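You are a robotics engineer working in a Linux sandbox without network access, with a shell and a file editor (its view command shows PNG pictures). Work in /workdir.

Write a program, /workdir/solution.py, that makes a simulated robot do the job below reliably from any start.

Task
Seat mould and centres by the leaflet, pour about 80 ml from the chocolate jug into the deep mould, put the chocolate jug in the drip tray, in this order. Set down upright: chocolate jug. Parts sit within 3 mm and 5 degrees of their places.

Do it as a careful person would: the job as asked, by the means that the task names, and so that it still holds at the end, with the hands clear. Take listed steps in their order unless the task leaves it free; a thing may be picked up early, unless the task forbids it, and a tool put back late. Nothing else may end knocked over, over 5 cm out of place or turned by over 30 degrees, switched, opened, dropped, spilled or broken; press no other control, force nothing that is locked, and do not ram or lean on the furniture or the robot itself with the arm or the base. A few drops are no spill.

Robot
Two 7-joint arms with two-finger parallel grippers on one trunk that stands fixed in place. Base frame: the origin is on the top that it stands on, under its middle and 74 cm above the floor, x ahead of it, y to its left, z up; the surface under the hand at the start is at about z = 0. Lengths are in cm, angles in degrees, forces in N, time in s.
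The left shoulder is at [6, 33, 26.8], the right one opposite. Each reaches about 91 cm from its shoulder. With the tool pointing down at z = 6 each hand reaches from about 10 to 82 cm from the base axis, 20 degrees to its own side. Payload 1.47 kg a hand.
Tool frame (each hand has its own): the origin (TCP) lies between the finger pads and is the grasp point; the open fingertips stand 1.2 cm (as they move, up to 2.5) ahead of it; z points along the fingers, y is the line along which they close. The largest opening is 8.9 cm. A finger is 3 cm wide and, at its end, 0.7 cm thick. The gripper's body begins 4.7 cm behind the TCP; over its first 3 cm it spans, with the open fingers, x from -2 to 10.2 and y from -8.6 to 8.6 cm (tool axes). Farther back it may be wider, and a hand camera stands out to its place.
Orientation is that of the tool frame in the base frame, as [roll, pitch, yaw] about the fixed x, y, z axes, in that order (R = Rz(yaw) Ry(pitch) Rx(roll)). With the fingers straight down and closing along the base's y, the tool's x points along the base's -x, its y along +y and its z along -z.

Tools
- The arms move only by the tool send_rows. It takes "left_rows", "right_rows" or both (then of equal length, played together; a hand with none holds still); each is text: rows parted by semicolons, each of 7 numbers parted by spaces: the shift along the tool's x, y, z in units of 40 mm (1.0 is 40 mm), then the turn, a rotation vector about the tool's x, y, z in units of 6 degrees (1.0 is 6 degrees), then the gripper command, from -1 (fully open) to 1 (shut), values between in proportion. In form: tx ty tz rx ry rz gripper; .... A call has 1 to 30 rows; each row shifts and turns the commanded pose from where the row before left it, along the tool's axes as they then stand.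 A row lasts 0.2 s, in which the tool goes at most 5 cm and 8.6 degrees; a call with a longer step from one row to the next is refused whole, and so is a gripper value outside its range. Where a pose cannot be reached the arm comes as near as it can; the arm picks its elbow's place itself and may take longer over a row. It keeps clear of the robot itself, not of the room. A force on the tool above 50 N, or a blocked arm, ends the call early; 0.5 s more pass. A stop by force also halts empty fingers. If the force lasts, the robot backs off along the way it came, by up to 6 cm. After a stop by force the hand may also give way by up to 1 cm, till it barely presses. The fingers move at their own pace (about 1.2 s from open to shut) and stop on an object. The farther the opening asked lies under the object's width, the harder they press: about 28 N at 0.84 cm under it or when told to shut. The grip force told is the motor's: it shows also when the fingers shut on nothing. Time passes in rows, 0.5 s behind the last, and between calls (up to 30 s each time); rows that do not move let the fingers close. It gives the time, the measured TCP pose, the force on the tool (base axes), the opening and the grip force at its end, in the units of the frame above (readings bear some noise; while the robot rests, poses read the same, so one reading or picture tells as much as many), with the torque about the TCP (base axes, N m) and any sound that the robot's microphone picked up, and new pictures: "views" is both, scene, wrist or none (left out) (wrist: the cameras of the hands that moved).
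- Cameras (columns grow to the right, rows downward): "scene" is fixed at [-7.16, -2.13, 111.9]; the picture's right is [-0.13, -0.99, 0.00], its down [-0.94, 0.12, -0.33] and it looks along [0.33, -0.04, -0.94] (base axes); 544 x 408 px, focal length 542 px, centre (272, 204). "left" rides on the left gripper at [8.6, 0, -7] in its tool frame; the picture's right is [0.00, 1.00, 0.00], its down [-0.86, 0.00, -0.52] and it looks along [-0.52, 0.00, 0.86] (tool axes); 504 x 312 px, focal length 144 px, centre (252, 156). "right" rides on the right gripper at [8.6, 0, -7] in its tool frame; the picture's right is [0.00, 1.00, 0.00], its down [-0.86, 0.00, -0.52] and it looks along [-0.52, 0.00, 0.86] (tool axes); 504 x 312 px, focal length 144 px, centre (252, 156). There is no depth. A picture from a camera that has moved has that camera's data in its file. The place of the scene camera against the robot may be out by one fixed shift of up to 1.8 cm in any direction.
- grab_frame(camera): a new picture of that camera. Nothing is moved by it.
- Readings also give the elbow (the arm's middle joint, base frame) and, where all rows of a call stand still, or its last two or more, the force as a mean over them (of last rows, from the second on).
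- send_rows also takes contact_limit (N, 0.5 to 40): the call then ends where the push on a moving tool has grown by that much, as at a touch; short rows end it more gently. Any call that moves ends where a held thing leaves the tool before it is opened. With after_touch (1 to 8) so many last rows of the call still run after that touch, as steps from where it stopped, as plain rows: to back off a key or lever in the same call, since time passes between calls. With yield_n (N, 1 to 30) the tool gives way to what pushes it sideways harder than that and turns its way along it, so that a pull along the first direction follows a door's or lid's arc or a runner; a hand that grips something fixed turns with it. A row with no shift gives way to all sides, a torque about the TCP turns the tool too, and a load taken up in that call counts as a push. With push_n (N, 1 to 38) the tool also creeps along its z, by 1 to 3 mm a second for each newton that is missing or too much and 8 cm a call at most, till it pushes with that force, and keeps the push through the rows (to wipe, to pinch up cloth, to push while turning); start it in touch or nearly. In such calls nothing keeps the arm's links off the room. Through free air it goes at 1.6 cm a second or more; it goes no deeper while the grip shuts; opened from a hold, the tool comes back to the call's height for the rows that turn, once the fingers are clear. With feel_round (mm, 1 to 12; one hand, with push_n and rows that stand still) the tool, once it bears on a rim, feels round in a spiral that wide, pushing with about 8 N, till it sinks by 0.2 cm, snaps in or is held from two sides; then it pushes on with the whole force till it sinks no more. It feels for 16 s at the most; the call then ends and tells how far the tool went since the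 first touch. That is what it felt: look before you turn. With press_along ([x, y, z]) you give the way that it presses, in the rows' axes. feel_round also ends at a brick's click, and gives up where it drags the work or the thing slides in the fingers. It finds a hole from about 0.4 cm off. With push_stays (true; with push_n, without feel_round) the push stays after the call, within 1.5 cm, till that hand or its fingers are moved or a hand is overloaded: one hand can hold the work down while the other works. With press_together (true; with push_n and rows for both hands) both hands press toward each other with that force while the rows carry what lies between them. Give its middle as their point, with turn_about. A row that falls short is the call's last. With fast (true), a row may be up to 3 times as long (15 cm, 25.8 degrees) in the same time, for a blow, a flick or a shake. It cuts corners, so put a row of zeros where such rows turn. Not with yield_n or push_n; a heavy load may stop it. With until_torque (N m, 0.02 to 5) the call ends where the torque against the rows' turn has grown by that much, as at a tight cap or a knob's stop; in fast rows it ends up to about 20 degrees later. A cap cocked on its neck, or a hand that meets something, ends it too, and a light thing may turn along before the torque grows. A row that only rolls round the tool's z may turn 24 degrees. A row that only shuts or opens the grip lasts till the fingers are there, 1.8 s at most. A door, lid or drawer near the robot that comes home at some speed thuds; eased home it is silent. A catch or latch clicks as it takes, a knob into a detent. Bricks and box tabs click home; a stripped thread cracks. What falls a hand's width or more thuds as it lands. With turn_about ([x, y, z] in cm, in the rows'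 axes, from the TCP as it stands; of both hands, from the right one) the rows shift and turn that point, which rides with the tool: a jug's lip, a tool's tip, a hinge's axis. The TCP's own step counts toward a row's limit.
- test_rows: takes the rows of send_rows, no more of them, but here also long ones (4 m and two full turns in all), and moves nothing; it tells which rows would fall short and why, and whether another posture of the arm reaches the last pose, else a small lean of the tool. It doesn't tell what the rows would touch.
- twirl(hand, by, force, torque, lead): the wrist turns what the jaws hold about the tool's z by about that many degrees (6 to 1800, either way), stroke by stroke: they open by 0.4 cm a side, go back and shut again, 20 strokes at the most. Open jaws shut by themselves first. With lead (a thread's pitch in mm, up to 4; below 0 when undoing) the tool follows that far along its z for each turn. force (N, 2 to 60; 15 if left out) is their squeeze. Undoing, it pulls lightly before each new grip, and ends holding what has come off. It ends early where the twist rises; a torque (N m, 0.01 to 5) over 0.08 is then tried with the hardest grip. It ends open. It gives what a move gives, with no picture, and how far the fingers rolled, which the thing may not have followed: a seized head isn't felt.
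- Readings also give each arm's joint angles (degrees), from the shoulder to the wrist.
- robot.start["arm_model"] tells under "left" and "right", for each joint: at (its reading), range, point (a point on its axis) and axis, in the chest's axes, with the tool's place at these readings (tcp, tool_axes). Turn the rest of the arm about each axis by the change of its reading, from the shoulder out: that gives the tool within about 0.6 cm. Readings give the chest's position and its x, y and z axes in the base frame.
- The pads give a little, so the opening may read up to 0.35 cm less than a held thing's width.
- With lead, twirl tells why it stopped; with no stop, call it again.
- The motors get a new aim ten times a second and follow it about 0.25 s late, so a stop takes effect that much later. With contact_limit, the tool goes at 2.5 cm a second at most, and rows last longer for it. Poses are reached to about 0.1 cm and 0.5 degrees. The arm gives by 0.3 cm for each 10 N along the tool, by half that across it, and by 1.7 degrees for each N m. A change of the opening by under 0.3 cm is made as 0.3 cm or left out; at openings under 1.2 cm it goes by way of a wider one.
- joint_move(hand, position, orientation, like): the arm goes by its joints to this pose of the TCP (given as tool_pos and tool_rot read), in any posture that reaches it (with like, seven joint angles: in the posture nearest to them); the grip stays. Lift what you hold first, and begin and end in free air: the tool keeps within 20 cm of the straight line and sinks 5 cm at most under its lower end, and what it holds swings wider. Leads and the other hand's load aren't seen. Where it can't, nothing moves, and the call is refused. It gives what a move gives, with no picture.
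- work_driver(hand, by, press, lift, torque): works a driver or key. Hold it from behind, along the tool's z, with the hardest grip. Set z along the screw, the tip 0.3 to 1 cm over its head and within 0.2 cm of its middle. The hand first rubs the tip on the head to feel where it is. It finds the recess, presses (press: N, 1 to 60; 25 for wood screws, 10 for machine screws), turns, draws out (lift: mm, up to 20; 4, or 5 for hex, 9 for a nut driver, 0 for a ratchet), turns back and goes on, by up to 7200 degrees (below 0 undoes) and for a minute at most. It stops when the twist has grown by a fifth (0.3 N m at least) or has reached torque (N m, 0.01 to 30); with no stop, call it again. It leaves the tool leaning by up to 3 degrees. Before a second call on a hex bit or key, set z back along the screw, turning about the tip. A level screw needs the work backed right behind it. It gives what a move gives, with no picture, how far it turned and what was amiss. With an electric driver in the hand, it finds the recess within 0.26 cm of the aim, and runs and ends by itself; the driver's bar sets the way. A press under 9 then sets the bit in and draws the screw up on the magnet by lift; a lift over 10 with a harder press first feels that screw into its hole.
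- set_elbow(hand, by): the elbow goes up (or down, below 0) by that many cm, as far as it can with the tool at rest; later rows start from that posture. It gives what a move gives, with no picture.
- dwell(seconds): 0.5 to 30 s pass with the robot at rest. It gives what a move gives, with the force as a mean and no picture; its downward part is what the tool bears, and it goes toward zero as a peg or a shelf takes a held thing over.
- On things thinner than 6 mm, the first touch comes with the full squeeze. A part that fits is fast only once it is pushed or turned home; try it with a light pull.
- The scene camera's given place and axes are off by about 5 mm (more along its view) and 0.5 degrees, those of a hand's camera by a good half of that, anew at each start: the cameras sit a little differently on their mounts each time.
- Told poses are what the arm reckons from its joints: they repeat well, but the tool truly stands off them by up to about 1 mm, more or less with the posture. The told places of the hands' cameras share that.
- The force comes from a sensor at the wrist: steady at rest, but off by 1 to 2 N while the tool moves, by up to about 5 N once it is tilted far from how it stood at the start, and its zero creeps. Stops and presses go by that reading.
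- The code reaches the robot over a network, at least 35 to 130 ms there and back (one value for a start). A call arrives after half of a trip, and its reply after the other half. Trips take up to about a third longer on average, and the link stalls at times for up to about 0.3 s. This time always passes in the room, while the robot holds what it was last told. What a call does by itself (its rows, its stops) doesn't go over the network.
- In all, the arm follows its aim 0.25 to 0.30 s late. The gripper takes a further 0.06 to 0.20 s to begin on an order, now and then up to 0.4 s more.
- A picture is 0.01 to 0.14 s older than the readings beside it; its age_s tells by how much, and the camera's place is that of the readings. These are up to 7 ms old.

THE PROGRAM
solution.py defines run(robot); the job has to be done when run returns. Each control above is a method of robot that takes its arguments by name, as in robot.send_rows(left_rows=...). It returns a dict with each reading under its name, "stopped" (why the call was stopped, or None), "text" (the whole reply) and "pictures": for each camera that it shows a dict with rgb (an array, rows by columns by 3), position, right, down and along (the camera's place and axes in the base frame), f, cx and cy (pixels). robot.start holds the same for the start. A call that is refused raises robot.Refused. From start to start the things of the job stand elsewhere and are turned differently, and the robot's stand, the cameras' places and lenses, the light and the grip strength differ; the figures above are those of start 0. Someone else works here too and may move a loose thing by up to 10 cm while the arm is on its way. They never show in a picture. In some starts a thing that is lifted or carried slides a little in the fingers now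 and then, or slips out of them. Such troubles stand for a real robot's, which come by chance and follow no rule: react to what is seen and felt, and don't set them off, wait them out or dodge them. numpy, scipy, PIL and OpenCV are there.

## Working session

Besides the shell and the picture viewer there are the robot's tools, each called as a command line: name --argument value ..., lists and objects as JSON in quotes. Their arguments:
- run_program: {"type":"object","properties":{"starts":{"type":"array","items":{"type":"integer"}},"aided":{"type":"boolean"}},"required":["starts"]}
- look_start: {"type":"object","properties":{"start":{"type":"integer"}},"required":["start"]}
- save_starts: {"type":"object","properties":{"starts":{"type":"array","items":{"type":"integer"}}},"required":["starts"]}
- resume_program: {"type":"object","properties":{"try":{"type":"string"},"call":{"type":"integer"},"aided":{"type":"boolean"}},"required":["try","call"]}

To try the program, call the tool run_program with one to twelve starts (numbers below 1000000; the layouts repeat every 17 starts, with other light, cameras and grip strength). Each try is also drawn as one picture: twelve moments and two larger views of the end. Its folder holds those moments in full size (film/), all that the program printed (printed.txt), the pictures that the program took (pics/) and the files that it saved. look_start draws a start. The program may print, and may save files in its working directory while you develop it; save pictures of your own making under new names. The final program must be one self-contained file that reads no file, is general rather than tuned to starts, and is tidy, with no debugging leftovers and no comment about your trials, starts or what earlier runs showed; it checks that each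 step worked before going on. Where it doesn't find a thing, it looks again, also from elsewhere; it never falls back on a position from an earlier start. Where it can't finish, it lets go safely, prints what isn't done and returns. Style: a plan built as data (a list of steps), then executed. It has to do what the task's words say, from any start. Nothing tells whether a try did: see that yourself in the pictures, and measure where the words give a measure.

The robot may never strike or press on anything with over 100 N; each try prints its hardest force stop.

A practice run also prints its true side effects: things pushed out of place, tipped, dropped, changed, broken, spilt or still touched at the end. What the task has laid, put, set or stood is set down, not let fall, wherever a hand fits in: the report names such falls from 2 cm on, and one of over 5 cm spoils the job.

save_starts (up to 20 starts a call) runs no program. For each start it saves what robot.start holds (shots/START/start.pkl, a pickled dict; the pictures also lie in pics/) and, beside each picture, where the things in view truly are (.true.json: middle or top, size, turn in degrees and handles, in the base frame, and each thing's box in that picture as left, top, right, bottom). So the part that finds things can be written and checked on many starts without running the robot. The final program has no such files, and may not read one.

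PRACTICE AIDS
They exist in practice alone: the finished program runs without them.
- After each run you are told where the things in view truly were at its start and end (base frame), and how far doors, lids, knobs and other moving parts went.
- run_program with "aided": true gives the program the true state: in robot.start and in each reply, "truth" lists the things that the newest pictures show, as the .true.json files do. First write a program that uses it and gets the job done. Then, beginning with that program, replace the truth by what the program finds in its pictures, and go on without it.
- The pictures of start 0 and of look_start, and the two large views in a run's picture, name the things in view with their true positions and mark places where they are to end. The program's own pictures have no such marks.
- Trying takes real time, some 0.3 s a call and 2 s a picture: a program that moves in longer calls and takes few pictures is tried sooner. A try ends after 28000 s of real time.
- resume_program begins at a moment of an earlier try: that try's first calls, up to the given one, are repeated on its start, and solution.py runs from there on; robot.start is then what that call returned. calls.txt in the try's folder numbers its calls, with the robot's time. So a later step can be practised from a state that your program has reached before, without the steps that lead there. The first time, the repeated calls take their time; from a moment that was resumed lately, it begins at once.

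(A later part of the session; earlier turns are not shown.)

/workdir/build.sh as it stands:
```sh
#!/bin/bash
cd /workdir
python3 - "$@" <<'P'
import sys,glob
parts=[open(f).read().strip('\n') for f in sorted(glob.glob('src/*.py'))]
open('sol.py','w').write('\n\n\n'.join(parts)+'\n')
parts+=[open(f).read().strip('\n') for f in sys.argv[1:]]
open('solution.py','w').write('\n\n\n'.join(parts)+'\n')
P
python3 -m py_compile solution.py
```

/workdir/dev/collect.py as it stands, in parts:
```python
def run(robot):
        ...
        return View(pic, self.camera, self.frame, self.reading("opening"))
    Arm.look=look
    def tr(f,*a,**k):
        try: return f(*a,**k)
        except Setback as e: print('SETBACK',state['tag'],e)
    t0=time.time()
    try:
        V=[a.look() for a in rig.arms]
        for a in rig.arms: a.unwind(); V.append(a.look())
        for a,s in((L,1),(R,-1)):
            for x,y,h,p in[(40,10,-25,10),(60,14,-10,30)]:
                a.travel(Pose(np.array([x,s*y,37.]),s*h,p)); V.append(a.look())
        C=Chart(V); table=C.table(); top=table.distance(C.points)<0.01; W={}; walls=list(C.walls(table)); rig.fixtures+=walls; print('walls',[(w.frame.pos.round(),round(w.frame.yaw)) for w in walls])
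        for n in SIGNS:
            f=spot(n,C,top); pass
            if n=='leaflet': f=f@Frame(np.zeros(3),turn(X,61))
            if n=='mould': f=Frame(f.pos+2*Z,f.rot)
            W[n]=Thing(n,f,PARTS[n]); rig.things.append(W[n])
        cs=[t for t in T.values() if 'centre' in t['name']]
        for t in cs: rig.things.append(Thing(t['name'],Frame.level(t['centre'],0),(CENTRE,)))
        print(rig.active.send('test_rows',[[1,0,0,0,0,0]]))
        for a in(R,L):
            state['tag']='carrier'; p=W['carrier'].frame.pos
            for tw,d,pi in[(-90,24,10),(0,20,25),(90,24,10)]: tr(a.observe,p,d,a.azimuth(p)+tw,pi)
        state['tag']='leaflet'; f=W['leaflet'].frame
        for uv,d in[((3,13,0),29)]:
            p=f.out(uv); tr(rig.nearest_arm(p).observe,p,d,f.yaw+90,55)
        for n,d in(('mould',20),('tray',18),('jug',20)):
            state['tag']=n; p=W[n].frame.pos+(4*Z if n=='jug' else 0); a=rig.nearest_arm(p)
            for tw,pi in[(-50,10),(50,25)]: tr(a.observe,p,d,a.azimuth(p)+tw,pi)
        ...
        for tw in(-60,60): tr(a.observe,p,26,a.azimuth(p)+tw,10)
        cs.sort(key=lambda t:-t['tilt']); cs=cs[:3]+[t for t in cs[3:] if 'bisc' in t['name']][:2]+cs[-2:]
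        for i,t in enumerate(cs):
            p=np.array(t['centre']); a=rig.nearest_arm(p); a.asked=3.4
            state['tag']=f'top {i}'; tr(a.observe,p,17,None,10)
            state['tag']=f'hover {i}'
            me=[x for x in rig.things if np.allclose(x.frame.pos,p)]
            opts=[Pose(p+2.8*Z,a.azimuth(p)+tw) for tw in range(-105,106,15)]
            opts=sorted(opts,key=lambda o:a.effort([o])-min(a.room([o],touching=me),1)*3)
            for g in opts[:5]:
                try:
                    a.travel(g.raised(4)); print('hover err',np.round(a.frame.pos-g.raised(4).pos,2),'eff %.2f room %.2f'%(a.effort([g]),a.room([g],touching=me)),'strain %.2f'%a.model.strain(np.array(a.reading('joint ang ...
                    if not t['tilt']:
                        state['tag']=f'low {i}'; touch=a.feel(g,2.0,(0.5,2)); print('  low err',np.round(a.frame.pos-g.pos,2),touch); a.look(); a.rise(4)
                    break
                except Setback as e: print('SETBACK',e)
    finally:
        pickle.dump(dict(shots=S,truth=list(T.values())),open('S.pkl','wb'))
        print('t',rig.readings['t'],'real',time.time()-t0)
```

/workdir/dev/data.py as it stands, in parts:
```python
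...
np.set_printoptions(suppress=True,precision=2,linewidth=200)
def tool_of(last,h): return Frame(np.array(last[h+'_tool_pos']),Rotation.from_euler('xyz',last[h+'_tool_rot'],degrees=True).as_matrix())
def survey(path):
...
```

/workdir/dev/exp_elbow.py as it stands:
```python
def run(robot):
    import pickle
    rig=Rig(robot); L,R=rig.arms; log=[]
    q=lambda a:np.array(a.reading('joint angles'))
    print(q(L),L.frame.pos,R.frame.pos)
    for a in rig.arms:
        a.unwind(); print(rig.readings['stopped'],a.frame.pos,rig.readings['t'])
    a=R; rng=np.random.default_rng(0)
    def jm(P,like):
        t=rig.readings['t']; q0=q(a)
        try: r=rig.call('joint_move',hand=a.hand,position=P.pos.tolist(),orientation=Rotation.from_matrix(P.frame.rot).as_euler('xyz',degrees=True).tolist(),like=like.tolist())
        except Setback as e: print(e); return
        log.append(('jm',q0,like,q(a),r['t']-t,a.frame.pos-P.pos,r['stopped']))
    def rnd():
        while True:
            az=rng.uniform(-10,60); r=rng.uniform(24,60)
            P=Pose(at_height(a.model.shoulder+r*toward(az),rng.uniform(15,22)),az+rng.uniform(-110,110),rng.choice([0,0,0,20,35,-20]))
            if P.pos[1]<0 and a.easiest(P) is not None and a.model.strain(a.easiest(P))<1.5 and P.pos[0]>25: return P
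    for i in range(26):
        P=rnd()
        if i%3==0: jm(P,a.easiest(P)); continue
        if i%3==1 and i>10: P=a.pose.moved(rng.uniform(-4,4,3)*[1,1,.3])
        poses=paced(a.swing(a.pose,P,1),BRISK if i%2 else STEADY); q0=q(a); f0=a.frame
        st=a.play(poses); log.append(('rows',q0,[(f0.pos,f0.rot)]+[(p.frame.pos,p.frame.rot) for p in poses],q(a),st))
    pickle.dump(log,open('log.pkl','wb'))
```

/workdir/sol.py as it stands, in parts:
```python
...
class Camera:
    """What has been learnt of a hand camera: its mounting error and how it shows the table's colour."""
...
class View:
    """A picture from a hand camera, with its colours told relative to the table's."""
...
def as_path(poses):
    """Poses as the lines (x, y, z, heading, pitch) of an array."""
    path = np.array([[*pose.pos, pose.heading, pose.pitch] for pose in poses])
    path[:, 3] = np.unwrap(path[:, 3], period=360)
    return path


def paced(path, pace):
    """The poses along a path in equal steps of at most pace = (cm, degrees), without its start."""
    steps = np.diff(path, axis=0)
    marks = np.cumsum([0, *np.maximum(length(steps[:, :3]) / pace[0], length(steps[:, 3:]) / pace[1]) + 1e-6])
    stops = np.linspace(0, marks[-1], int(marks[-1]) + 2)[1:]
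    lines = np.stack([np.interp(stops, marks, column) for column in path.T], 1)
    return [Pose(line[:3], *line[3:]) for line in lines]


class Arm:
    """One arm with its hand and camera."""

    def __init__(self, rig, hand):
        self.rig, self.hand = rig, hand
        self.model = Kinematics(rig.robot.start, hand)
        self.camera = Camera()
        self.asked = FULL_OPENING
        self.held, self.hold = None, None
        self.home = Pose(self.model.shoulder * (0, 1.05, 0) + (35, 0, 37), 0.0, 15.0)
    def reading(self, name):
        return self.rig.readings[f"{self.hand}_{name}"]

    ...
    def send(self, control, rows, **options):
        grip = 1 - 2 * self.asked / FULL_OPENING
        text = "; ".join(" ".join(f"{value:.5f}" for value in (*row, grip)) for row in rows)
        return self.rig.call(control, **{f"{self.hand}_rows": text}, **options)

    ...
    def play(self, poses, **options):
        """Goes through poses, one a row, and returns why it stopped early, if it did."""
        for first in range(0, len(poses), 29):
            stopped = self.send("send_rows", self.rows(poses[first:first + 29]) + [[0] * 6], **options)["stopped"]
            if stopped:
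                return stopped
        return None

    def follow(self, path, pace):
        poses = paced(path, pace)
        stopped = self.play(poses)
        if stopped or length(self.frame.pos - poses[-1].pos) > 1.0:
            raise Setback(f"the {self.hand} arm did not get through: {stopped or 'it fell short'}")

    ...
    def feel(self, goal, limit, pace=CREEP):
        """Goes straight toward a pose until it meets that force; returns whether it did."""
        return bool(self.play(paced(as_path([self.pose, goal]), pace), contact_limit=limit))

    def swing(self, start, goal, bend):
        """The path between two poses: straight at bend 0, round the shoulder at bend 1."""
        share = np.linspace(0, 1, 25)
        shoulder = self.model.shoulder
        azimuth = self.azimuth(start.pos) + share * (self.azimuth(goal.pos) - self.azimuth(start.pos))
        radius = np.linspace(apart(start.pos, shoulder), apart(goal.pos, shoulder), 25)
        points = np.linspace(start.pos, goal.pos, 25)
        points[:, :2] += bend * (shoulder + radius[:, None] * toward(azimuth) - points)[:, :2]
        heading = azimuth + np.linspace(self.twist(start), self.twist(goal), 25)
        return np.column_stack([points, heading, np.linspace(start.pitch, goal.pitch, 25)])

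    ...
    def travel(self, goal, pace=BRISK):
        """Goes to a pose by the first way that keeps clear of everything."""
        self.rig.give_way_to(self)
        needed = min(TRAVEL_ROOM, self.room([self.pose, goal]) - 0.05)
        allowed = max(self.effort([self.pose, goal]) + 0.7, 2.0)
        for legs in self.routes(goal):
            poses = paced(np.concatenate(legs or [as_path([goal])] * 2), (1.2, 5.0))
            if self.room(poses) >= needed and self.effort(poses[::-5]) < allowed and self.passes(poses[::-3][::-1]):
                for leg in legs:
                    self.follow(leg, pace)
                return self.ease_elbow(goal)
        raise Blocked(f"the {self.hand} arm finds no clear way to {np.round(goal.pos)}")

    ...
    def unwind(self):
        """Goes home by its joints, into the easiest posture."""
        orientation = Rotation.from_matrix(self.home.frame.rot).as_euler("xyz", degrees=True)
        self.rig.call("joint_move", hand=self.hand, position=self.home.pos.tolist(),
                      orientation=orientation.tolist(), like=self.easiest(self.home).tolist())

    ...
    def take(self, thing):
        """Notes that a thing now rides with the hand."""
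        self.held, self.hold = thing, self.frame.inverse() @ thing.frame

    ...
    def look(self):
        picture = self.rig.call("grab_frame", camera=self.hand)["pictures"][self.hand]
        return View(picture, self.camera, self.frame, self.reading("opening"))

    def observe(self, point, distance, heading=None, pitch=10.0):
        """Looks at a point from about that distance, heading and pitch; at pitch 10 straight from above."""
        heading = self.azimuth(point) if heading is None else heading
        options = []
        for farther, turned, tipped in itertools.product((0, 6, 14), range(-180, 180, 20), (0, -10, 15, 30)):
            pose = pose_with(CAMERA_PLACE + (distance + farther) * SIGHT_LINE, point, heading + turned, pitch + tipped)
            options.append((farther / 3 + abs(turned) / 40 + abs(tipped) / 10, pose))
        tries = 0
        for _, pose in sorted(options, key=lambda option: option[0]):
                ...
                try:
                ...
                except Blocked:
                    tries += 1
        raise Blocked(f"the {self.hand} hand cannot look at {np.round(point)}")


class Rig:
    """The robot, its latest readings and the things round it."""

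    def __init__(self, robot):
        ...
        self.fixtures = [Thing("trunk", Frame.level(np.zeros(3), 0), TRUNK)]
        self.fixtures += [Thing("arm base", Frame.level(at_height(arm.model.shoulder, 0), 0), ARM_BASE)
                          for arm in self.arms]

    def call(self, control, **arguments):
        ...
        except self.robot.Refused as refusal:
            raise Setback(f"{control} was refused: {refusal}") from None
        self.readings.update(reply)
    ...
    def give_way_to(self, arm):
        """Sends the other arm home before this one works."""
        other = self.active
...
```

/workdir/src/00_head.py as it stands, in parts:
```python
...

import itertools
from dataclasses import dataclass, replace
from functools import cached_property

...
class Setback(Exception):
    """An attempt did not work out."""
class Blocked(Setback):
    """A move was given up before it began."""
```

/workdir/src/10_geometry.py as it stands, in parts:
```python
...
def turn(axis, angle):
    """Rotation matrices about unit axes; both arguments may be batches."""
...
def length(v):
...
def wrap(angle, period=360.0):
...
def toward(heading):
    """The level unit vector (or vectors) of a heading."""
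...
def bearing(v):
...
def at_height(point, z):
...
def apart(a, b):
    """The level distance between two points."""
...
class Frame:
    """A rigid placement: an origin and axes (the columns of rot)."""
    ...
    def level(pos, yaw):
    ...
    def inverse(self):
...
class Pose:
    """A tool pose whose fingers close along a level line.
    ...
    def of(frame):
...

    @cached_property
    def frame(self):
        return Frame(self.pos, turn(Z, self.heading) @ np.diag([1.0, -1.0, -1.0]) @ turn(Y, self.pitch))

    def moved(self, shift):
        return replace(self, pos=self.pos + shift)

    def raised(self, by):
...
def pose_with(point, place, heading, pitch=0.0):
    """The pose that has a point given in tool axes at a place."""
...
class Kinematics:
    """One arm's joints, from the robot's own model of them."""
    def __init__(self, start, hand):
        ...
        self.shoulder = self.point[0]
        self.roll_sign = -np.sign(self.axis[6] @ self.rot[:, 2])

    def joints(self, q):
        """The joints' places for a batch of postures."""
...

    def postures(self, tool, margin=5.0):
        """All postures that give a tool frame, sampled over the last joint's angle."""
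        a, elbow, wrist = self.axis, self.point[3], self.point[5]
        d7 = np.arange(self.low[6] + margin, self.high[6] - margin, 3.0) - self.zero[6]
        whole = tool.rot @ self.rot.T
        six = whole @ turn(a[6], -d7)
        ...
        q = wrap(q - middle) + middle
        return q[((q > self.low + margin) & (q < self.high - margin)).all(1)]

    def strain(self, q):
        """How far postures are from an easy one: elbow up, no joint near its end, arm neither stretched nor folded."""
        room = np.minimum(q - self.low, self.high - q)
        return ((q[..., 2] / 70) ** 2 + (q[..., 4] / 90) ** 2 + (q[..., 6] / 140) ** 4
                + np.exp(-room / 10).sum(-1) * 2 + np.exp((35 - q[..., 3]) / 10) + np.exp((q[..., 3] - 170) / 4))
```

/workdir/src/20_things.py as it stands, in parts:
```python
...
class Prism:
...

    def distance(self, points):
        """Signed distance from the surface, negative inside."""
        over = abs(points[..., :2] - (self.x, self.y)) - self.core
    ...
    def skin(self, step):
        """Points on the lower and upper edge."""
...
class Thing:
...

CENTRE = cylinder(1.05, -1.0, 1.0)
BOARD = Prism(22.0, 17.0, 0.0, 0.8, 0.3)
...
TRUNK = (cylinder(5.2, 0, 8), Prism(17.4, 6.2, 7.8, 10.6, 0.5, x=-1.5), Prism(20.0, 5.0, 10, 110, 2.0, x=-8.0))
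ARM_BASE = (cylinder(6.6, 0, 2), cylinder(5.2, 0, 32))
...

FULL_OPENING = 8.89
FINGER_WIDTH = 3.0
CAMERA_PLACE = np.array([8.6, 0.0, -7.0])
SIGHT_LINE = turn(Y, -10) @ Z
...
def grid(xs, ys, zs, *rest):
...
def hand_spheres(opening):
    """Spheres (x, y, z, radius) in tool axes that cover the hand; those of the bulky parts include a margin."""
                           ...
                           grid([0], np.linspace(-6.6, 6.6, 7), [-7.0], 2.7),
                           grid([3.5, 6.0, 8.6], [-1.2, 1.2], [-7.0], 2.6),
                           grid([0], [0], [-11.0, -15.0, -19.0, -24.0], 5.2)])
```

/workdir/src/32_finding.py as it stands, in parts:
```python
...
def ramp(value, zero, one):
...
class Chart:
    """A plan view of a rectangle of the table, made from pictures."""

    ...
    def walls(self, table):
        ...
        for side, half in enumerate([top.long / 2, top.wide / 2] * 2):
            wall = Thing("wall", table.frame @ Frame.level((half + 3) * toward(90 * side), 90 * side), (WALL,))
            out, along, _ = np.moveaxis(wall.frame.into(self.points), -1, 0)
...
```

```bash
cd /workdir
python3 - <<'E'
s=open('src/10_geometry.py').read()
a=s.index('    def joints(self, q):'); b=s.index('    def postures(self')
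s=s[:a]+'''    def chain(self, q):
        """For a batch of postures: the joints' and the TCP's places, and how each link is turned."""
        rots, places = [np.tile(np.eye(3), (len(q), 1, 1))], [np.tile(self.shoulder, (len(q), 1))]
        for j, link in enumerate(np.diff([*self.point, self.tcp], axis=0)):
            rots.append(rots[-1] @ turn(self.axis[j], q[:, j] - self.zero[j]))
            places.append(places[-1] + rots[-1] @ link)
        return np.stack(places, 1), np.stack(rots[1:], 1)

    def tools(self, q):
        places, rots = self.chain(q)
        return [Frame(place, rot @ self.rot) for place, rot in zip(places[:, 7], rots[:, 6])]

    def links(self, q):
        """Centres of spheres of LINK_RADIUS that cover the arm; its elbow and wrist stand out on the outer side."""
        places, rots = self.chain(q)
        top, elbow, wrist = places[:, 2], places[:, 3], places[:, 4]
        elbow_out, wrist_out = (self.side * rots[:, j] @ self.axis[j] for j in (3, 5))
        fore = rots[:, 4] @ (self.axis[4] * np.sign(self.axis[4] @ (self.point[4] - self.point[3])))
        return np.stack([top, elbow, elbow + 8 * elbow_out, wrist - 26 * fore + 7 * elbow_out, wrist - 18 * fore,
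                         wrist - 9 * fore + 4.5 * wrist_out, wrist + 5.5 * wrist_out, wrist], 1)

    def track(self, q, frames):
        """The postures that the arm goes through in rows: it moves its joints as little as it can."""
        postures = []
        for frame in frames:
            for _ in range(2):
                places, rots = (part[0] for part in self.chain(q[None]))
                axes = np.einsum("jab,jb->ja", rots, self.axis)
                rates = np.hstack([np.radians(np.cross(axes, places[7] - places[:7])), axes]).T
                miss = Rotation.from_matrix(frame.rot @ (rots[6] @ self.rot).T).as_rotvec(degrees=True)
                q = q + np.linalg.lstsq(rates, np.r_[frame.pos - places[7], miss], rcond=1e-3)[0]
            postures.append(q)
        return np.array(postures)

'''+s[b:]
s=s.replace('''        self.roll_sign = -np.sign(self.axis[6] @ self.rot[:, 2])
''','''        self.side = np.sign(self.shoulder[1])
''')
s=s.replace('''        return q[((q > self.low + margin) & (q < self.high - margin)).all(1)]
''','''        return q[self.slack(q).min(1, initial=np.inf) > margin]

    def slack(self, q):
        return np.minimum(q - self.low, self.high - q)
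''')
s=s.replace('''        room = np.minimum(q - self.low, self.high - q)
        return ((q[..., 2] / 70) ** 2 + (q[..., 4] / 90) ** 2 + (q[..., 6] / 140) ** 4
                + np.exp(-room / 10).sum(-1) * 2 + np.exp((35 - q[..., 3]) / 10) + np.exp((q[..., 3] - 170) / 4))''','''        return ((q[..., 2] / 70) ** 2 + (q[..., 4] / 90) ** 2 + (q[..., 6] / 150) ** 4
                + 2 * np.exp(-self.slack(q) / 10).sum(-1)
                + np.exp((35 - q[..., 3]) / 10) + np.exp((q[..., 3] - 170) / 4))''')
open('src/10_geometry.py','w').write(s)

s=open('src/20_things.py').read()
s=s.replace("FULL_OPENING = 8.89","LINK_RADIUS = 5.0\nFULL_OPENING = 8.89")
s=s.replace('''                           grid([3.5, 6.0, 8.6], [-1.2, 1.2], [-7.0], 2.6),
                           grid([0], [0], [-11.0, -15.0, -19.0, -24.0], 5.2)])''','''                           [(8.6, 0, -7.2, 2.9), (7.0, 0, -10.0, 2.0), (5.5, 0, -13.0, 2.0)],
                           grid([0], [-2.5, 2.5], [-10.5], 4.0),
                           grid([0], [0], [-15.0, -19.0, -24.0], LINK_RADIUS)])''')
open('src/20_things.py','w').write(s)
s=open('src/32_finding.py').read()
s=s.replace("(half + 3) * toward","(half + 1.2) * toward")
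open('src/32_finding.py','w').write(s)
E
cat > src/40_arms.py <<'E'
# ---------------------------------------------------------------- the arms

TRAVEL_ROOM = 1.0
MOST_EFFORT = 3.0
BRISK, STEADY, GENTLE, CREEP = (3.2, 7.0), (2.0, 6.0), (1.0, 3.0), (0.3, 1.5)


def as_path(poses):
    """Poses as the lines (x, y, z, heading, pitch) of an array."""
    path = np.array([[*pose.pos, pose.heading, pose.pitch] for pose in poses])
    path[:, 3] = np.unwrap(path[:, 3], period=360)
    return path


def paced(path, pace):
    """The poses along a path in equal steps of at most pace = (cm, degrees), without its start."""
    steps = np.diff(path, axis=0)
    marks = np.cumsum([0, *np.maximum(length(steps[:, :3]) / pace[0], length(steps[:, 3:]) / pace[1]) + 1e-6])
    stops = np.linspace(0, marks[-1], int(marks[-1]) + 2)[1:]
    lines = np.stack([np.interp(stops, marks, column) for column in path.T], 1)
    return [Pose(line[:3], *line[3:]) for line in lines]


def frames_of(poses):
    return [pose.frame for pose in poses]


def detours(start, goal):
    """Lists of poses by which to go from one pose to another: directly, then up, across and down."""
    yield [start, goal]
    top = max(start.pos[2], goal.pos[2])
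    for height in [top] + [height for height in (10, 15, 23, 37) if height > top + 1]:
        up, down = ([replace(pose, pos=at_height(pose.pos, height))] * (height > pose.pos[2] + 0.5)
                    for pose in (start, goal))
        if up or down:
            yield [start, *up, *down, goal]


class Arm:
    """One arm with its hand and camera."""

    def __init__(self, rig, hand):
        self.rig, self.hand = rig, hand
        self.model = Kinematics(rig.robot.start, hand)
        self.camera = Camera()
        self.asked = FULL_OPENING
        self.held, self.hold = None, None
        self.home = Pose(self.model.shoulder * Y + (48, 0, 37), 0.0, 10.0)

    # What the arm knows

    def reading(self, name):
        return self.rig.readings[f"{self.hand}_{name}"]

    @property
    def frame(self):
        rot = Rotation.from_euler("xyz", self.reading("tool_rot"), degrees=True).as_matrix()
        return Frame(np.array(self.reading("tool_pos")), rot)

    @property
    def pose(self):
        return Pose.of(self.frame)

    @property
    def posture(self):
        return np.array(self.reading("joint angles"))

    def azimuth(self, point):
        return bearing(point - self.model.shoulder)

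    def twist(self, pose):
        return wrap(pose.heading - self.azimuth(pose.pos))

    # What it could do

    def room(self, frames, opening=None, touching=()):
        """The least gap round the hand: as it is, with what it holds, or else empty at that opening."""
        spheres = hand_spheres(self.asked if opening is None else opening)
        if self.held and opening is None:
            load = self.hold.out(np.concatenate([part.skin(0.8) for part in self.held.parts]))
            spheres = np.concatenate([spheres, np.pad(load, ((0, 0), (0, 1)))])
        points = np.array([frame.out(spheres[:, :3]) for frame in frames])
        return (self.rig.gaps(points, (self.held, *touching)) - spheres[:, 3]).min()

    def link_room(self, postures):
        return self.rig.gaps(self.model.links(postures), (self.held,)).min(-1) - LINK_RADIUS

    def easiest(self, pose, near=None):
        """The easiest posture for a pose that keeps the arm clear, and its effort: infinite if there is none."""
        postures = self.model.postures(pose.frame)
        efforts = self.model.strain(postures)
        postures, efforts = postures[efforts < MOST_EFFORT], efforts[efforts < MOST_EFFORT]
        if not len(postures):
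            return None, np.inf
        room = self.link_room(postures)
        efforts = np.where(room > 0.5, efforts + ramp(room, 3.0, 0.5), np.inf)
        best = (efforts + (0 if near is None else (abs(postures - near).max(1) / 200) ** 2)).argmin()
        return postures[best], efforts[best]

    def effort(self, *poses):
        """How awkward the worst of some poses is for this arm."""
        worst = 0.0
        for pose in poses:
            worst = max(worst, self.easiest(pose)[1]) if worst < np.inf else worst
        return worst

    def can_follow(self, poses, posture=None):
        """Whether rows through these poses keep the joints off their ends and the arm off everything."""
        postures = self.model.track(self.posture if posture is None else posture, frames_of(poses))
        return (self.model.slack(postures).min() > 4 and abs(np.diff(postures, axis=0)).max(initial=0) < 30
                and self.model.strain(postures).max() < MOST_EFFORT + 2 and self.link_room(postures).min() > 0)

    def can_swing(self, a, b, needed):
        """Whether the arm keeps clear and the tool near its straight way between two postures."""
        postures = np.linspace(a, b, int(abs(a - b).max() / 2) + 3)
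        frames = self.model.tools(postures)
        places = np.array([frame.pos for frame in frames])
        stray = length(places - np.linspace(places[0], places[-1], len(places))).max()
        return (stray < 17 and places[:, 2].min() > places[[0, -1], 2].min() - 4
                and self.link_room(postures).min() > min(0.0, self.link_room(a[None])[0] - 0.1)
                and self.room(frames) >= min(needed, self.room([frames[0], frames[-1]]) - 0.1))

    # Moving in rows

    def rows(self, poses):
        frames = [self.frame] + frames_of(poses)
        steps = [a.inverse() @ b for a, b in zip(frames, frames[1:])]
        return [[*step.pos / 4, *Rotation.from_matrix(step.rot).as_rotvec(degrees=True) / 6] for step in steps]

    def send(self, rows, **options):
        grip = 1 - 2 * self.asked / FULL_OPENING
        text = "; ".join(" ".join(f"{value:.5f}" for value in (*row, grip)) for row in rows)
        return self.rig.call("send_rows", **{f"{self.hand}_rows": text}, **options)["stopped"]

    def play(self, poses, **options):
        """Goes through poses, one a row, and returns why it stopped early, if it did."""
        for first in range(0, len(poses), 29):
            stopped = self.send(self.rows(poses[first:first + 29]) + [[0] * 6], **options)
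            if stopped:
                return stopped
        return None

    def confirm(self, goal, stopped):
        if stopped or length(self.frame.pos - goal.pos) > 1.0:
            raise Setback(f"the {self.hand} arm did not get through: {stopped or 'it fell short'}")

    def follow(self, path, pace):
        poses = paced(path, pace)
        self.confirm(poses[-1], self.play(poses))

    def line(self, goal, pace=STEADY):
        self.follow(as_path([self.pose, goal]), pace)

    def rise(self, by, pace=STEADY):
        self.line(self.pose.raised(by), pace)

    def feel(self, goal, limit, pace=CREEP):
        """Goes straight toward a pose until it meets that force; returns whether it did."""
        return bool(self.play(paced(as_path([self.pose, goal]), pace), contact_limit=limit))

    def sweep(self, start, goal, bend):
        """The path between two poses: straight at bend 0, round the shoulder at bend 1."""
        shoulder = self.model.shoulder
        azimuth = np.linspace(self.azimuth(start.pos), self.azimuth(goal.pos), 25)
        radius = np.linspace(apart(start.pos, shoulder), apart(goal.pos, shoulder), 25)
        points = np.linspace(start.pos, goal.pos, 25)
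        points[:, :2] += bend * (shoulder + radius[:, None] * toward(azimuth) - points)[:, :2]
        heading = azimuth + np.linspace(self.twist(start), self.twist(goal), 25)
        return np.column_stack([points, heading, np.linspace(start.pitch, goal.pitch, 25)])

    def carry(self, goal, pace=STEADY):
        """Goes to a pose in rows, which keep a load level, by the lowest way that is clear."""
        needed = min(TRAVEL_ROOM, self.room([self.frame, goal.frame]) - 0.05)
        for stops, bend in itertools.product(detours(self.pose, goal), (0, 1, 2, -1)):
            legs = [self.sweep(a, b, bend) for a, b in zip(stops, stops[1:])]
            poses = paced(np.concatenate(legs), (1.2, 5.0))
            if self.room(frames_of(poses)) >= needed and self.can_follow(poses):
                for leg in legs:
                    self.follow(leg, pace)
                return
        raise Blocked(f"the {self.hand} arm finds no clear way to {np.round(goal.pos)}")

    # Moving by the joints

    def swing(self, goal, posture):
        orientation = Rotation.from_matrix(goal.frame.rot).as_euler("xyz", degrees=True)
        reply = self.rig.call("joint_move", hand=self.hand, position=goal.pos.tolist(),
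                              orientation=orientation.tolist(), like=posture.tolist())
        self.confirm(goal, reply["stopped"])

    def travel(self, goal):
        """Goes to a pose by its joints, into an easy posture, by the lowest way that is clear."""
        self.rig.give_way_to(self)
        start = self.pose
        halfway = Pose(self.sweep(start, goal, 1)[12, :3], *self.sweep(start, goal, 1)[12, 3:])
        ways = list(detours(start, goal))
        ways += [[start, replace(halfway, pos=at_height(halfway.pos, z)), goal] for z in (15, 25, 37)]
        ways += [[*way, goal] for way in detours(start, self.home)]
        for stops in ways:
            postures = [self.posture]
            for stop in stops[1:]:
                posture, effort = self.easiest(stop, postures[-1])
                if effort == np.inf or not self.can_swing(postures[-1], posture, TRAVEL_ROOM):
                    break
                postures.append(posture)
            else:
                for stop, posture in zip(stops[1:], postures[1:]):
                    self.swing(stop, posture)
                return
        raise Blocked(f"the {self.hand} arm finds no clear way to {np.round(goal.pos)}")

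    def ease(self):
        """Lets an elbow that has drifted go back to its easy place, with the tool all but at rest."""
        pose, posture = self.pose, self.posture
        postures = self.model.postures(pose.frame)
        postures = postures[abs(postures - posture).max(1, initial=0) < 35]
        if len(postures):
            best = postures[self.model.strain(postures).argmin()]
            if self.model.strain(posture) > self.model.strain(best) + 0.3 and self.can_swing(posture, best, 0.5):
                self.swing(pose, best)

    # The hand and its camera

    def grip(self, opening):
        self.asked = opening
        self.send([[0] * 6])

    def take(self, thing):
        """Notes that a thing now rides with the hand."""
        self.held, self.hold = thing, self.frame.inverse() @ thing.frame

    def let_go(self, opening):
        if self.held:
            self.held.frame = self.frame @ self.hold
        self.held = None
        self.grip(opening)

    def look(self):
        picture = self.rig.call("grab_frame", camera=self.hand)["pictures"][self.hand]
        return View(picture, self.camera, self.frame, self.reading("opening"))

    def observe(self, point, distance, heading=None, pitch=10.0):
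        """Looks at a point from about that distance, heading and pitch; at pitch 10 straight from above."""
        heading = self.azimuth(point) if heading is None else heading
        options = []
        for farther, turned, tipped in itertools.product((0, 6, 14), range(-180, 180, 20), (0, -15, 15, 30)):
            pose = pose_with(CAMERA_PLACE + (distance + farther) * SIGHT_LINE, point, heading + turned, pitch + tipped)
            options.append((farther / 3 + abs(turned) / 40 + abs(tipped) / 10, pose))
        poses = (pose for _, pose in sorted(options, key=lambda option: option[0])
                 if self.room([pose.frame]) > TRAVEL_ROOM + 0.5 and self.effort(pose) < 1.6)
        for pose in itertools.islice(poses, 6):
            with suppress(Blocked):
                self.travel(pose)
                return self.look()
        raise Blocked(f"the {self.hand} hand cannot look at {np.round(point)}")


class Rig:
    """The robot, its latest readings and the things round it."""

    def __init__(self, robot):
        self.robot, self.readings = robot, dict(robot.start)
        self.arms = [Arm(self, "left"), Arm(self, "right")]
        self.active = None
        self.things = []
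        self.fixtures = [Thing("trunk", Frame.level(np.zeros(3), 0), TRUNK)]
        self.fixtures += [Thing("arm base", Frame.level(at_height(arm.model.shoulder, 0), 0), ARM_BASE)
                          for arm in self.arms]

    def call(self, control, **arguments):
        try:
            reply = getattr(self.robot, control)(**arguments)
        except self.robot.Refused as refusal:
            raise Blocked(f"{control} was refused: {refusal}") from None
        self.readings.update(reply)
        return reply

    def gaps(self, points, touching=()):
        """How far points are from the table, the fixtures and all things but those that may be touched."""
        gaps = np.full(points.shape[:-1], np.inf) if TABLE in touching else points[..., 2]
        low, high = points.reshape(-1, 3).min(0), points.reshape(-1, 3).max(0)
        for thing in self.things + self.fixtures:
            near = length(thing.frame.pos - np.clip(thing.frame.pos, low, high)) < thing.radius + 10
            if near and thing not in touching:
                gaps = np.minimum(gaps, thing.distance(points))
        return gaps

    def nearest_arm(self, point):
        """The arm for which a place is handiest."""
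        return min(self.arms, key=lambda arm: abs(apart(point, arm.model.shoulder) - 45) - 8 * (arm is self.active))

    def give_way_to(self, arm):
        """Sends the other arm home before this one works."""
        other = self.active
        if other not in (None, arm) and length(other.frame.pos - other.home.pos) > 1:
            other.travel(other.home)
        self.active = arm
E
python3 - <<'E'
s=open('/workdir/src/00_head.py').read()
s=s.replace("import itertools\n","import itertools\nfrom contextlib import suppress\n")
open('/workdir/src/00_head.py','w').write(s)
s=open('/workdir/src/20_things.py').read()
s=s.replace('''    def distance(self, points):
        local =''','''    @cached_property
    def radius(self):
        return max(length(np.array([abs(p.x) + p.long / 2, abs(p.y) + p.wide / 2, max(-p.low, p.high)]))
                   for p in self.parts)

    def distance(self, points):
        local =''').replace("CENTRE = cylinder","TABLE = \"table\"\nCENTRE = cylinder")
open('/workdir/src/20_things.py','w').write(s)
E
./build.sh && ./py - <<'E'
from data import *
import os,time
class Rb:
    Refused=KeyError
    def __init__(s,st): s.start=st
out=[]
for s in sorted(map(int,os.listdir('shots'))):
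    st=pickle.load(open(f'shots/{s}/start.pkl','rb')); rig=Rig(Rb(st))
    for a in rig.arms:
        t=time.time();q,e=a.easiest(a.home,a.posture); t=time.time()-t; Q=np.linspace(a.posture,q,50); y=abs(a.model.links(Q)[...,1]).max(1)+5
        if s%17 in(5,8) and a.hand=='left' or s==0: print(s,a.hand,q.round(),round(e,2),y[0].round(1),y.max().round(1),y[-1].round(1),a.can_swing(a.posture,q,1),round(t,3))
        out.append(a.can_swing(a.posture,q,1))
print(all(out))
a=rig.arms[0]
for P in [Pose(np.array([46,12,37.]),-15,-12),Pose(np.array([62,14,37.]),-10,30)]:
    q,e=a.easiest(P); print(q.round(),e,abs(a.model.links(q[None])[...,1]).max()+5)
E
```

```text
0 left [ -7. -19.   6. 116.   2.  73.  -2.] 0.01 52.2 52.2 44.8 True 0.004
0 right [ -7. -19.   6. 116.   2.  73.  -2.] 0.01 55.9 55.9 44.8 True 0.004
5 left [ -7. -19.   6. 116.   2.  74.  -2.] 0.01 49.0 49.0 44.8 True 0.003
8 left [ -7. -19.   6. 116.   2.  74.  -2.] 0.01 47.6 47.6 44.8 True 0.003
107 left [ -7. -19.   6. 116.   2.  73.  -2.] 0.01 48.5 48.5 44.8 True 0.003
110 left [ -7. -19.   6. 116.   2.  73.  -2.] 0.01 48.7 48.7 44.8 True 0.003
True
[ 10.   6.  18.  85.   1. 101.  13.] 0.07180539026006919 42.03325616193391
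[-77. -25.  84. 104.  31.  51. -11.] 1.5534329225181323 32.223627358361654
```

```bash
cd /workdir && python3 - <<'E'
s=open('src/10_geometry.py').read()
s=s.replace('''    def postures(self, tool, margin=5.0):
        """All postures that give a tool frame, sampled over the last joint's angle."""
        a, elbow, wrist = self.axis, self.point[3], self.point[5]
        d7 = np.arange(self.low[6] + margin, self.high[6] - margin, 3.0) - self.zero[6]
''','''    def postures(self, tool):
        """Postures that give a tool frame, sampled more finely near the easiest and where the upper arm is upright."""
        coarse = self.solve(tool, np.arange(self.low[6], self.high[6], 3.0))
        if not len(coarse):
            return coarse
        middles = coarse[[self.strain(coarse).argmin(), abs(coarse[:, 1]).argmin()], 6]
        return np.concatenate([coarse, self.solve(tool, np.add.outer(middles, np.arange(-3, 3, 0.2)).ravel())])

    def solve(self, tool, last_joint):
        """All postures within the joints' ranges that give a tool frame, for some angles of the last joint."""
        a, elbow, wrist = self.axis, self.point[3], self.point[5]
        d7 = last_joint - self.zero[6]
''').replace("initial=np.inf) > margin]","initial=np.inf) > 5]")
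open('src/10_geometry.py','w').write(s)
s=open('dev/collect.py').read()
s=s.replace("a.unwind(); V","a.swing(a.home,a.easiest(a.home,a.posture)[0]); V")
s=s.replace("[(40,10,-25,10),(60,14,-10,30)]","[(46,12,-15,-12),(62,14,-10,30)]")
s=s.replace("        print(rig.active.send('test_rows',[[1,0,0,0,0,0]]))\n","")
s=s.replace("; print('walls',[(w.frame.pos.round(),round(w.frame.yaw)) for w in walls])","")
s=s.replace("a.effort([o])-min(a.room([o],touching=me),1)*3","a.effort(o)-min(a.room([o.frame],touching=me),1)*3")
s=s.replace("; print('hover err',np.round(a.frame.pos-g.raised(4).pos,2),'eff %.2f room %.2f'%(a.effort([g]),a.room([g],touching=me)),'strain %.2f'%a.model.strain(np.array(a.reading('joint angles'))))","")
s=s.replace("; print('  low err',np.round(a.frame.pos-g.pos,2),touch)","")
s=s.replace("opts[:5]","opts[:2]")
open('dev/collect.py','w').write(s)
E
./build.sh dev/collect.py && ./py - <<'E'
from data import *
import os,time
class Rb:
    Refused=KeyError
    def __init__(s,st): s.start=st
st=pickle.load(open(f'shots/0/start.pkl','rb')); rig=Rig(Rb(st))
a=rig.arms[0]
for x in range(50,70,2):
    t=time.time();q,e=a.easiest(Pose(np.array([x,14,37.]),-10,30)); print(q.round(),round(e,2),round(time.time()-t,3))
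E
```

```text
[ 22. -21.   3. 126.  -9.  47.  20.] 0.02 0.006
[ 22. -18.   3. 123.  -9.  46.  19.] 0.02 0.005
[ 22. -14.   2. 120.  -9.  46.  18.] 0.02 0.004
[ 21. -11.   2. 116.  -8.  45.  17.] 0.01 0.004
[ 21.  -7.   1. 113.  -8.  45.  16.] 0.01 0.005
[ 20.  -4.   1. 109.  -8.  45.  15.] 0.01 0.006
[102.  -0. -82. 105.  -7.  46.  14.] 1.37 0.007
[ 20.   4.  -0. 101.  -7.  46.  13.] 0.01 0.007
[20.  7. -1. 96. -6. 47. 12.] 0.01 0.007
[19. 11. -1. 91. -5. 48. 11.] 0.01 0.007
```

run_program --starts '[226,229]' --aided true

```text
start 226: the program crashed; ended at 8 s after 6 calls; force stops 0; side effects: none; picture: runs/015_start226/film.png
truly, at the start (base frame, cm): steel carrier middle [48.0, -14.9, 0.7], turned -15.0 degrees; deep mould middle [71.7, 12.5, 3.0], turned -1.0 degrees; marshmallow centre middle [11.2, 12.2, 1.0], turned -32.0 degrees; biscuit centre middle [19.0, 12.5, 1.0], turned -99.0 degrees; marzipan centre middle [1.0, 9.1, 1.0], turned 63.0 degrees; biscuit centre middle [16.9, -2.0, 1.8], turned -2.0 degrees; marzipan centre middle [19.6, 3.6, 1.8], turned 24.0 degrees; marshmallow centre middle [16.7, -7.1, 1.8], turned -2.0 degrees; marshmallow centre middle [23.3, -9.6, 1.8], turned -55.0 degrees; marzipan centre middle [31.8, 9.6, 1.0], turned -4.0 degrees; biscuit centre middle [22.1, -2.1, 1.8], turned -2.0 degrees; marzipan centre middle [26.1, 4.6, 1.8], turned 164.0 degrees; biscuit centre middle [26.6, -4.6, 1.8], turned -106.0 degrees; marshmallow centre middle [28.1, -10.7, 1.8], turned 136.0 degrees; chocolate jug middle [67.4, -2.4, 4.3], turned -94.0 degrees; drip tray top [87.8, -7.8, 0.4], turned 17.0 degrees
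truly, at the end (base frame, cm): steel carrier middle [48.0, -14.9, 0.7], turned -15.0 degrees; deep mould middle [71.7, 12.5, 3.0], turned -1.0 degrees; marshmallow centre middle [11.2, 12.2, 1.0], turned -32.0 degrees; biscuit centre middle [19.0, 12.5, 1.0], turned -99.0 degrees; marzipan centre middle [1.0, 9.1, 1.0], turned 63.0 degrees; biscuit centre middle [16.9, -2.0, 1.8], turned -2.0 degrees; marzipan centre middle [19.6, 3.6, 1.8], turned 24.0 degrees; marshmallow centre middle [16.7, -7.1, 1.8], turned -2.0 degrees; marshmallow centre middle [23.3, -9.6, 1.8], turned -55.0 degrees; marzipan centre middle [31.8, 9.6, 1.0], turned -4.0 degrees; biscuit centre middle [22.1, -2.1, 1.8], turned -2.0 degrees; marzipan centre middle [26.1, 4.6, 1.8], turned 164.0 degrees; biscuit centre middle [26.6, -4.6, 1.8], turned -106.0 degrees; marshmallow centre middle [28.1, -10.7, 1.8], turned 136.0 degrees; chocolate jug middle [67.4, -2.4, 4.3], turned -94.0 degrees; drip tray top [87.8, -7.8, 0.4], turned 17.0 degrees
t 7.7 real 8.503499746322632
Traceback (most recent call last):
  File "solution.py", line 942, in run
    a.travel(Pose(np.array([x,s*y,37.]),s*h,p)); V.append(a.look())
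    ~~~~~~~~^^^^^^^^^^^^^^^^^^^^^^^^^^^^^^^^^^^
  File "solution.py", line 817, in travel
    ways = list(detours(start, goal))
  File "solution.py", line 654, in detours
    up, down = ([replace(pose, pos=at_height(pose.pos, height))] * (height > pose.pos[2] + 0.5)
    ^^^^^^^^
  File "solution.py", line 654, in <genexpr>
    up, down = ([replace(pose, pos=at_height(pose.pos, height))] * (height > pose.pos[2] + 0.5)
                ~~~~~~~~~~~~~~~~~~~~~~~~~~~~~~~~~~~~~~~~~~~~~~~~~^~~~~~~~~~~~~~~~~~~~~~~~~~~~~~
TypeError: can't multiply sequence by non-int of type 'numpy.bool'

start 229: the program crashed; ended at 8 s after 6 calls; force stops 0; side effects: none; picture: runs/015_start229/film.png
truly, at the start (base frame, cm): steel carrier middle [50.8, -1.1, 0.7], turned -110.0 degrees; deep mould middle [79.9, 11.4, 3.0], turned -5.0 degrees; marshmallow centre middle [8.8, -3.0, 1.3], turned -146.0 degrees; biscuit centre middle [7.2, 13.6, 1.0], turned 143.0 degrees; marzipan centre middle [13.0, 17.8, 1.0], turned 89.0 degrees; biscuit centre middle [17.1, 4.4, 1.8], turned -28.0 degrees; marzipan centre middle [24.2, 25.0, 1.0], turned 109.0 degrees; marshmallow centre middle [17.5, -12.7, 1.0], turned 77.0 degrees; marshmallow centre middle [23.6, -0.2, 1.8], turned 0.0 degrees; marzipan centre middle [21.4, 17.2, 1.0], turned -101.0 degrees; biscuit centre middle [21.0, 4.7, 1.8], turned -86.0 degrees; marzipan centre middle [28.9, 7.8, 1.8], turned 46.0 degrees; biscuit centre middle [33.8, 9.9, 1.0], turned 33.0 degrees; marshmallow centre middle [29.1, -10.7, 1.0], turned 99.0 degrees; chocolate jug middle [70.6, -6.1, 4.3], turned 108.0 degrees; drip tray top [90.9, -11.1, 0.4], turned 29.0 degrees
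truly, at the end (base frame, cm): steel carrier middle [50.8, -1.1, 0.7], turned -110.0 degrees; deep mould middle [79.9, 11.4, 3.0], turned -5.0 degrees; marshmallow centre middle [8.8, -3.0, 1.3], turned -146.0 degrees; biscuit centre middle [7.2, 13.6, 1.0], turned 143.0 degrees; marzipan centre middle [13.0, 17.8, 1.0], turned 89.0 degrees; biscuit centre middle [17.1, 4.4, 1.8], turned -28.0 degrees; marzipan centre middle [24.2, 25.0, 1.0], turned 109.0 degrees; marshmallow centre middle [17.5, -12.7, 1.0], turned 77.0 degrees; marshmallow centre middle [23.6, -0.2, 1.8], turned 0.0 degrees; marzipan centre middle [21.4, 17.2, 1.0], turned -101.0 degrees; biscuit centre middle [21.0, 4.7, 1.8], turned -86.0 degrees; marzipan centre middle [28.9, 7.8, 1.8], turned 46.0 degrees; biscuit centre middle [33.8, 9.9, 1.0], turned 33.0 degrees; marshmallow centre middle [29.1, -10.7, 1.0], turned 99.0 degrees; chocolate jug middle [70.6, -6.1, 4.3], turned 108.0 degrees; drip tray top [90.9, -11.1, 0.4], turned 29.0 degrees
t 7.8 real 7.200729131698608
Traceback (most recent call last):
  File "solution.py", line 942, in run
    a.travel(Pose(np.array([x,s*y,37.]),s*h,p)); V.append(a.look())
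    ~~~~~~~~^^^^^^^^^^^^^^^^^^^^^^^^^^^^^^^^^^^
  File "solution.py", line 817, in travel
    ways = list(detours(start, goal))
  File "solution.py", line 654, in detours
    up, down = ([replace(pose, pos=at_height(pose.pos, height))] * (height > pose.pos[2] + 0.5)
    ^^^^^^^^
  File "solution.py", line 654, in <genexpr>
    up, down = ([replace(pose, pos=at_height(pose.pos, height))] * (height > pose.pos[2] + 0.5)
                ~~~~~~~~~~~~~~~~~~~~~~~~~~~~~~~~~~~~~~~~~~~~~~~~~^~~~~~~~~~~~~~~~~~~~~~~~~~~~~~
TypeError: can't multiply sequence by non-int of type 'numpy.bool'
```

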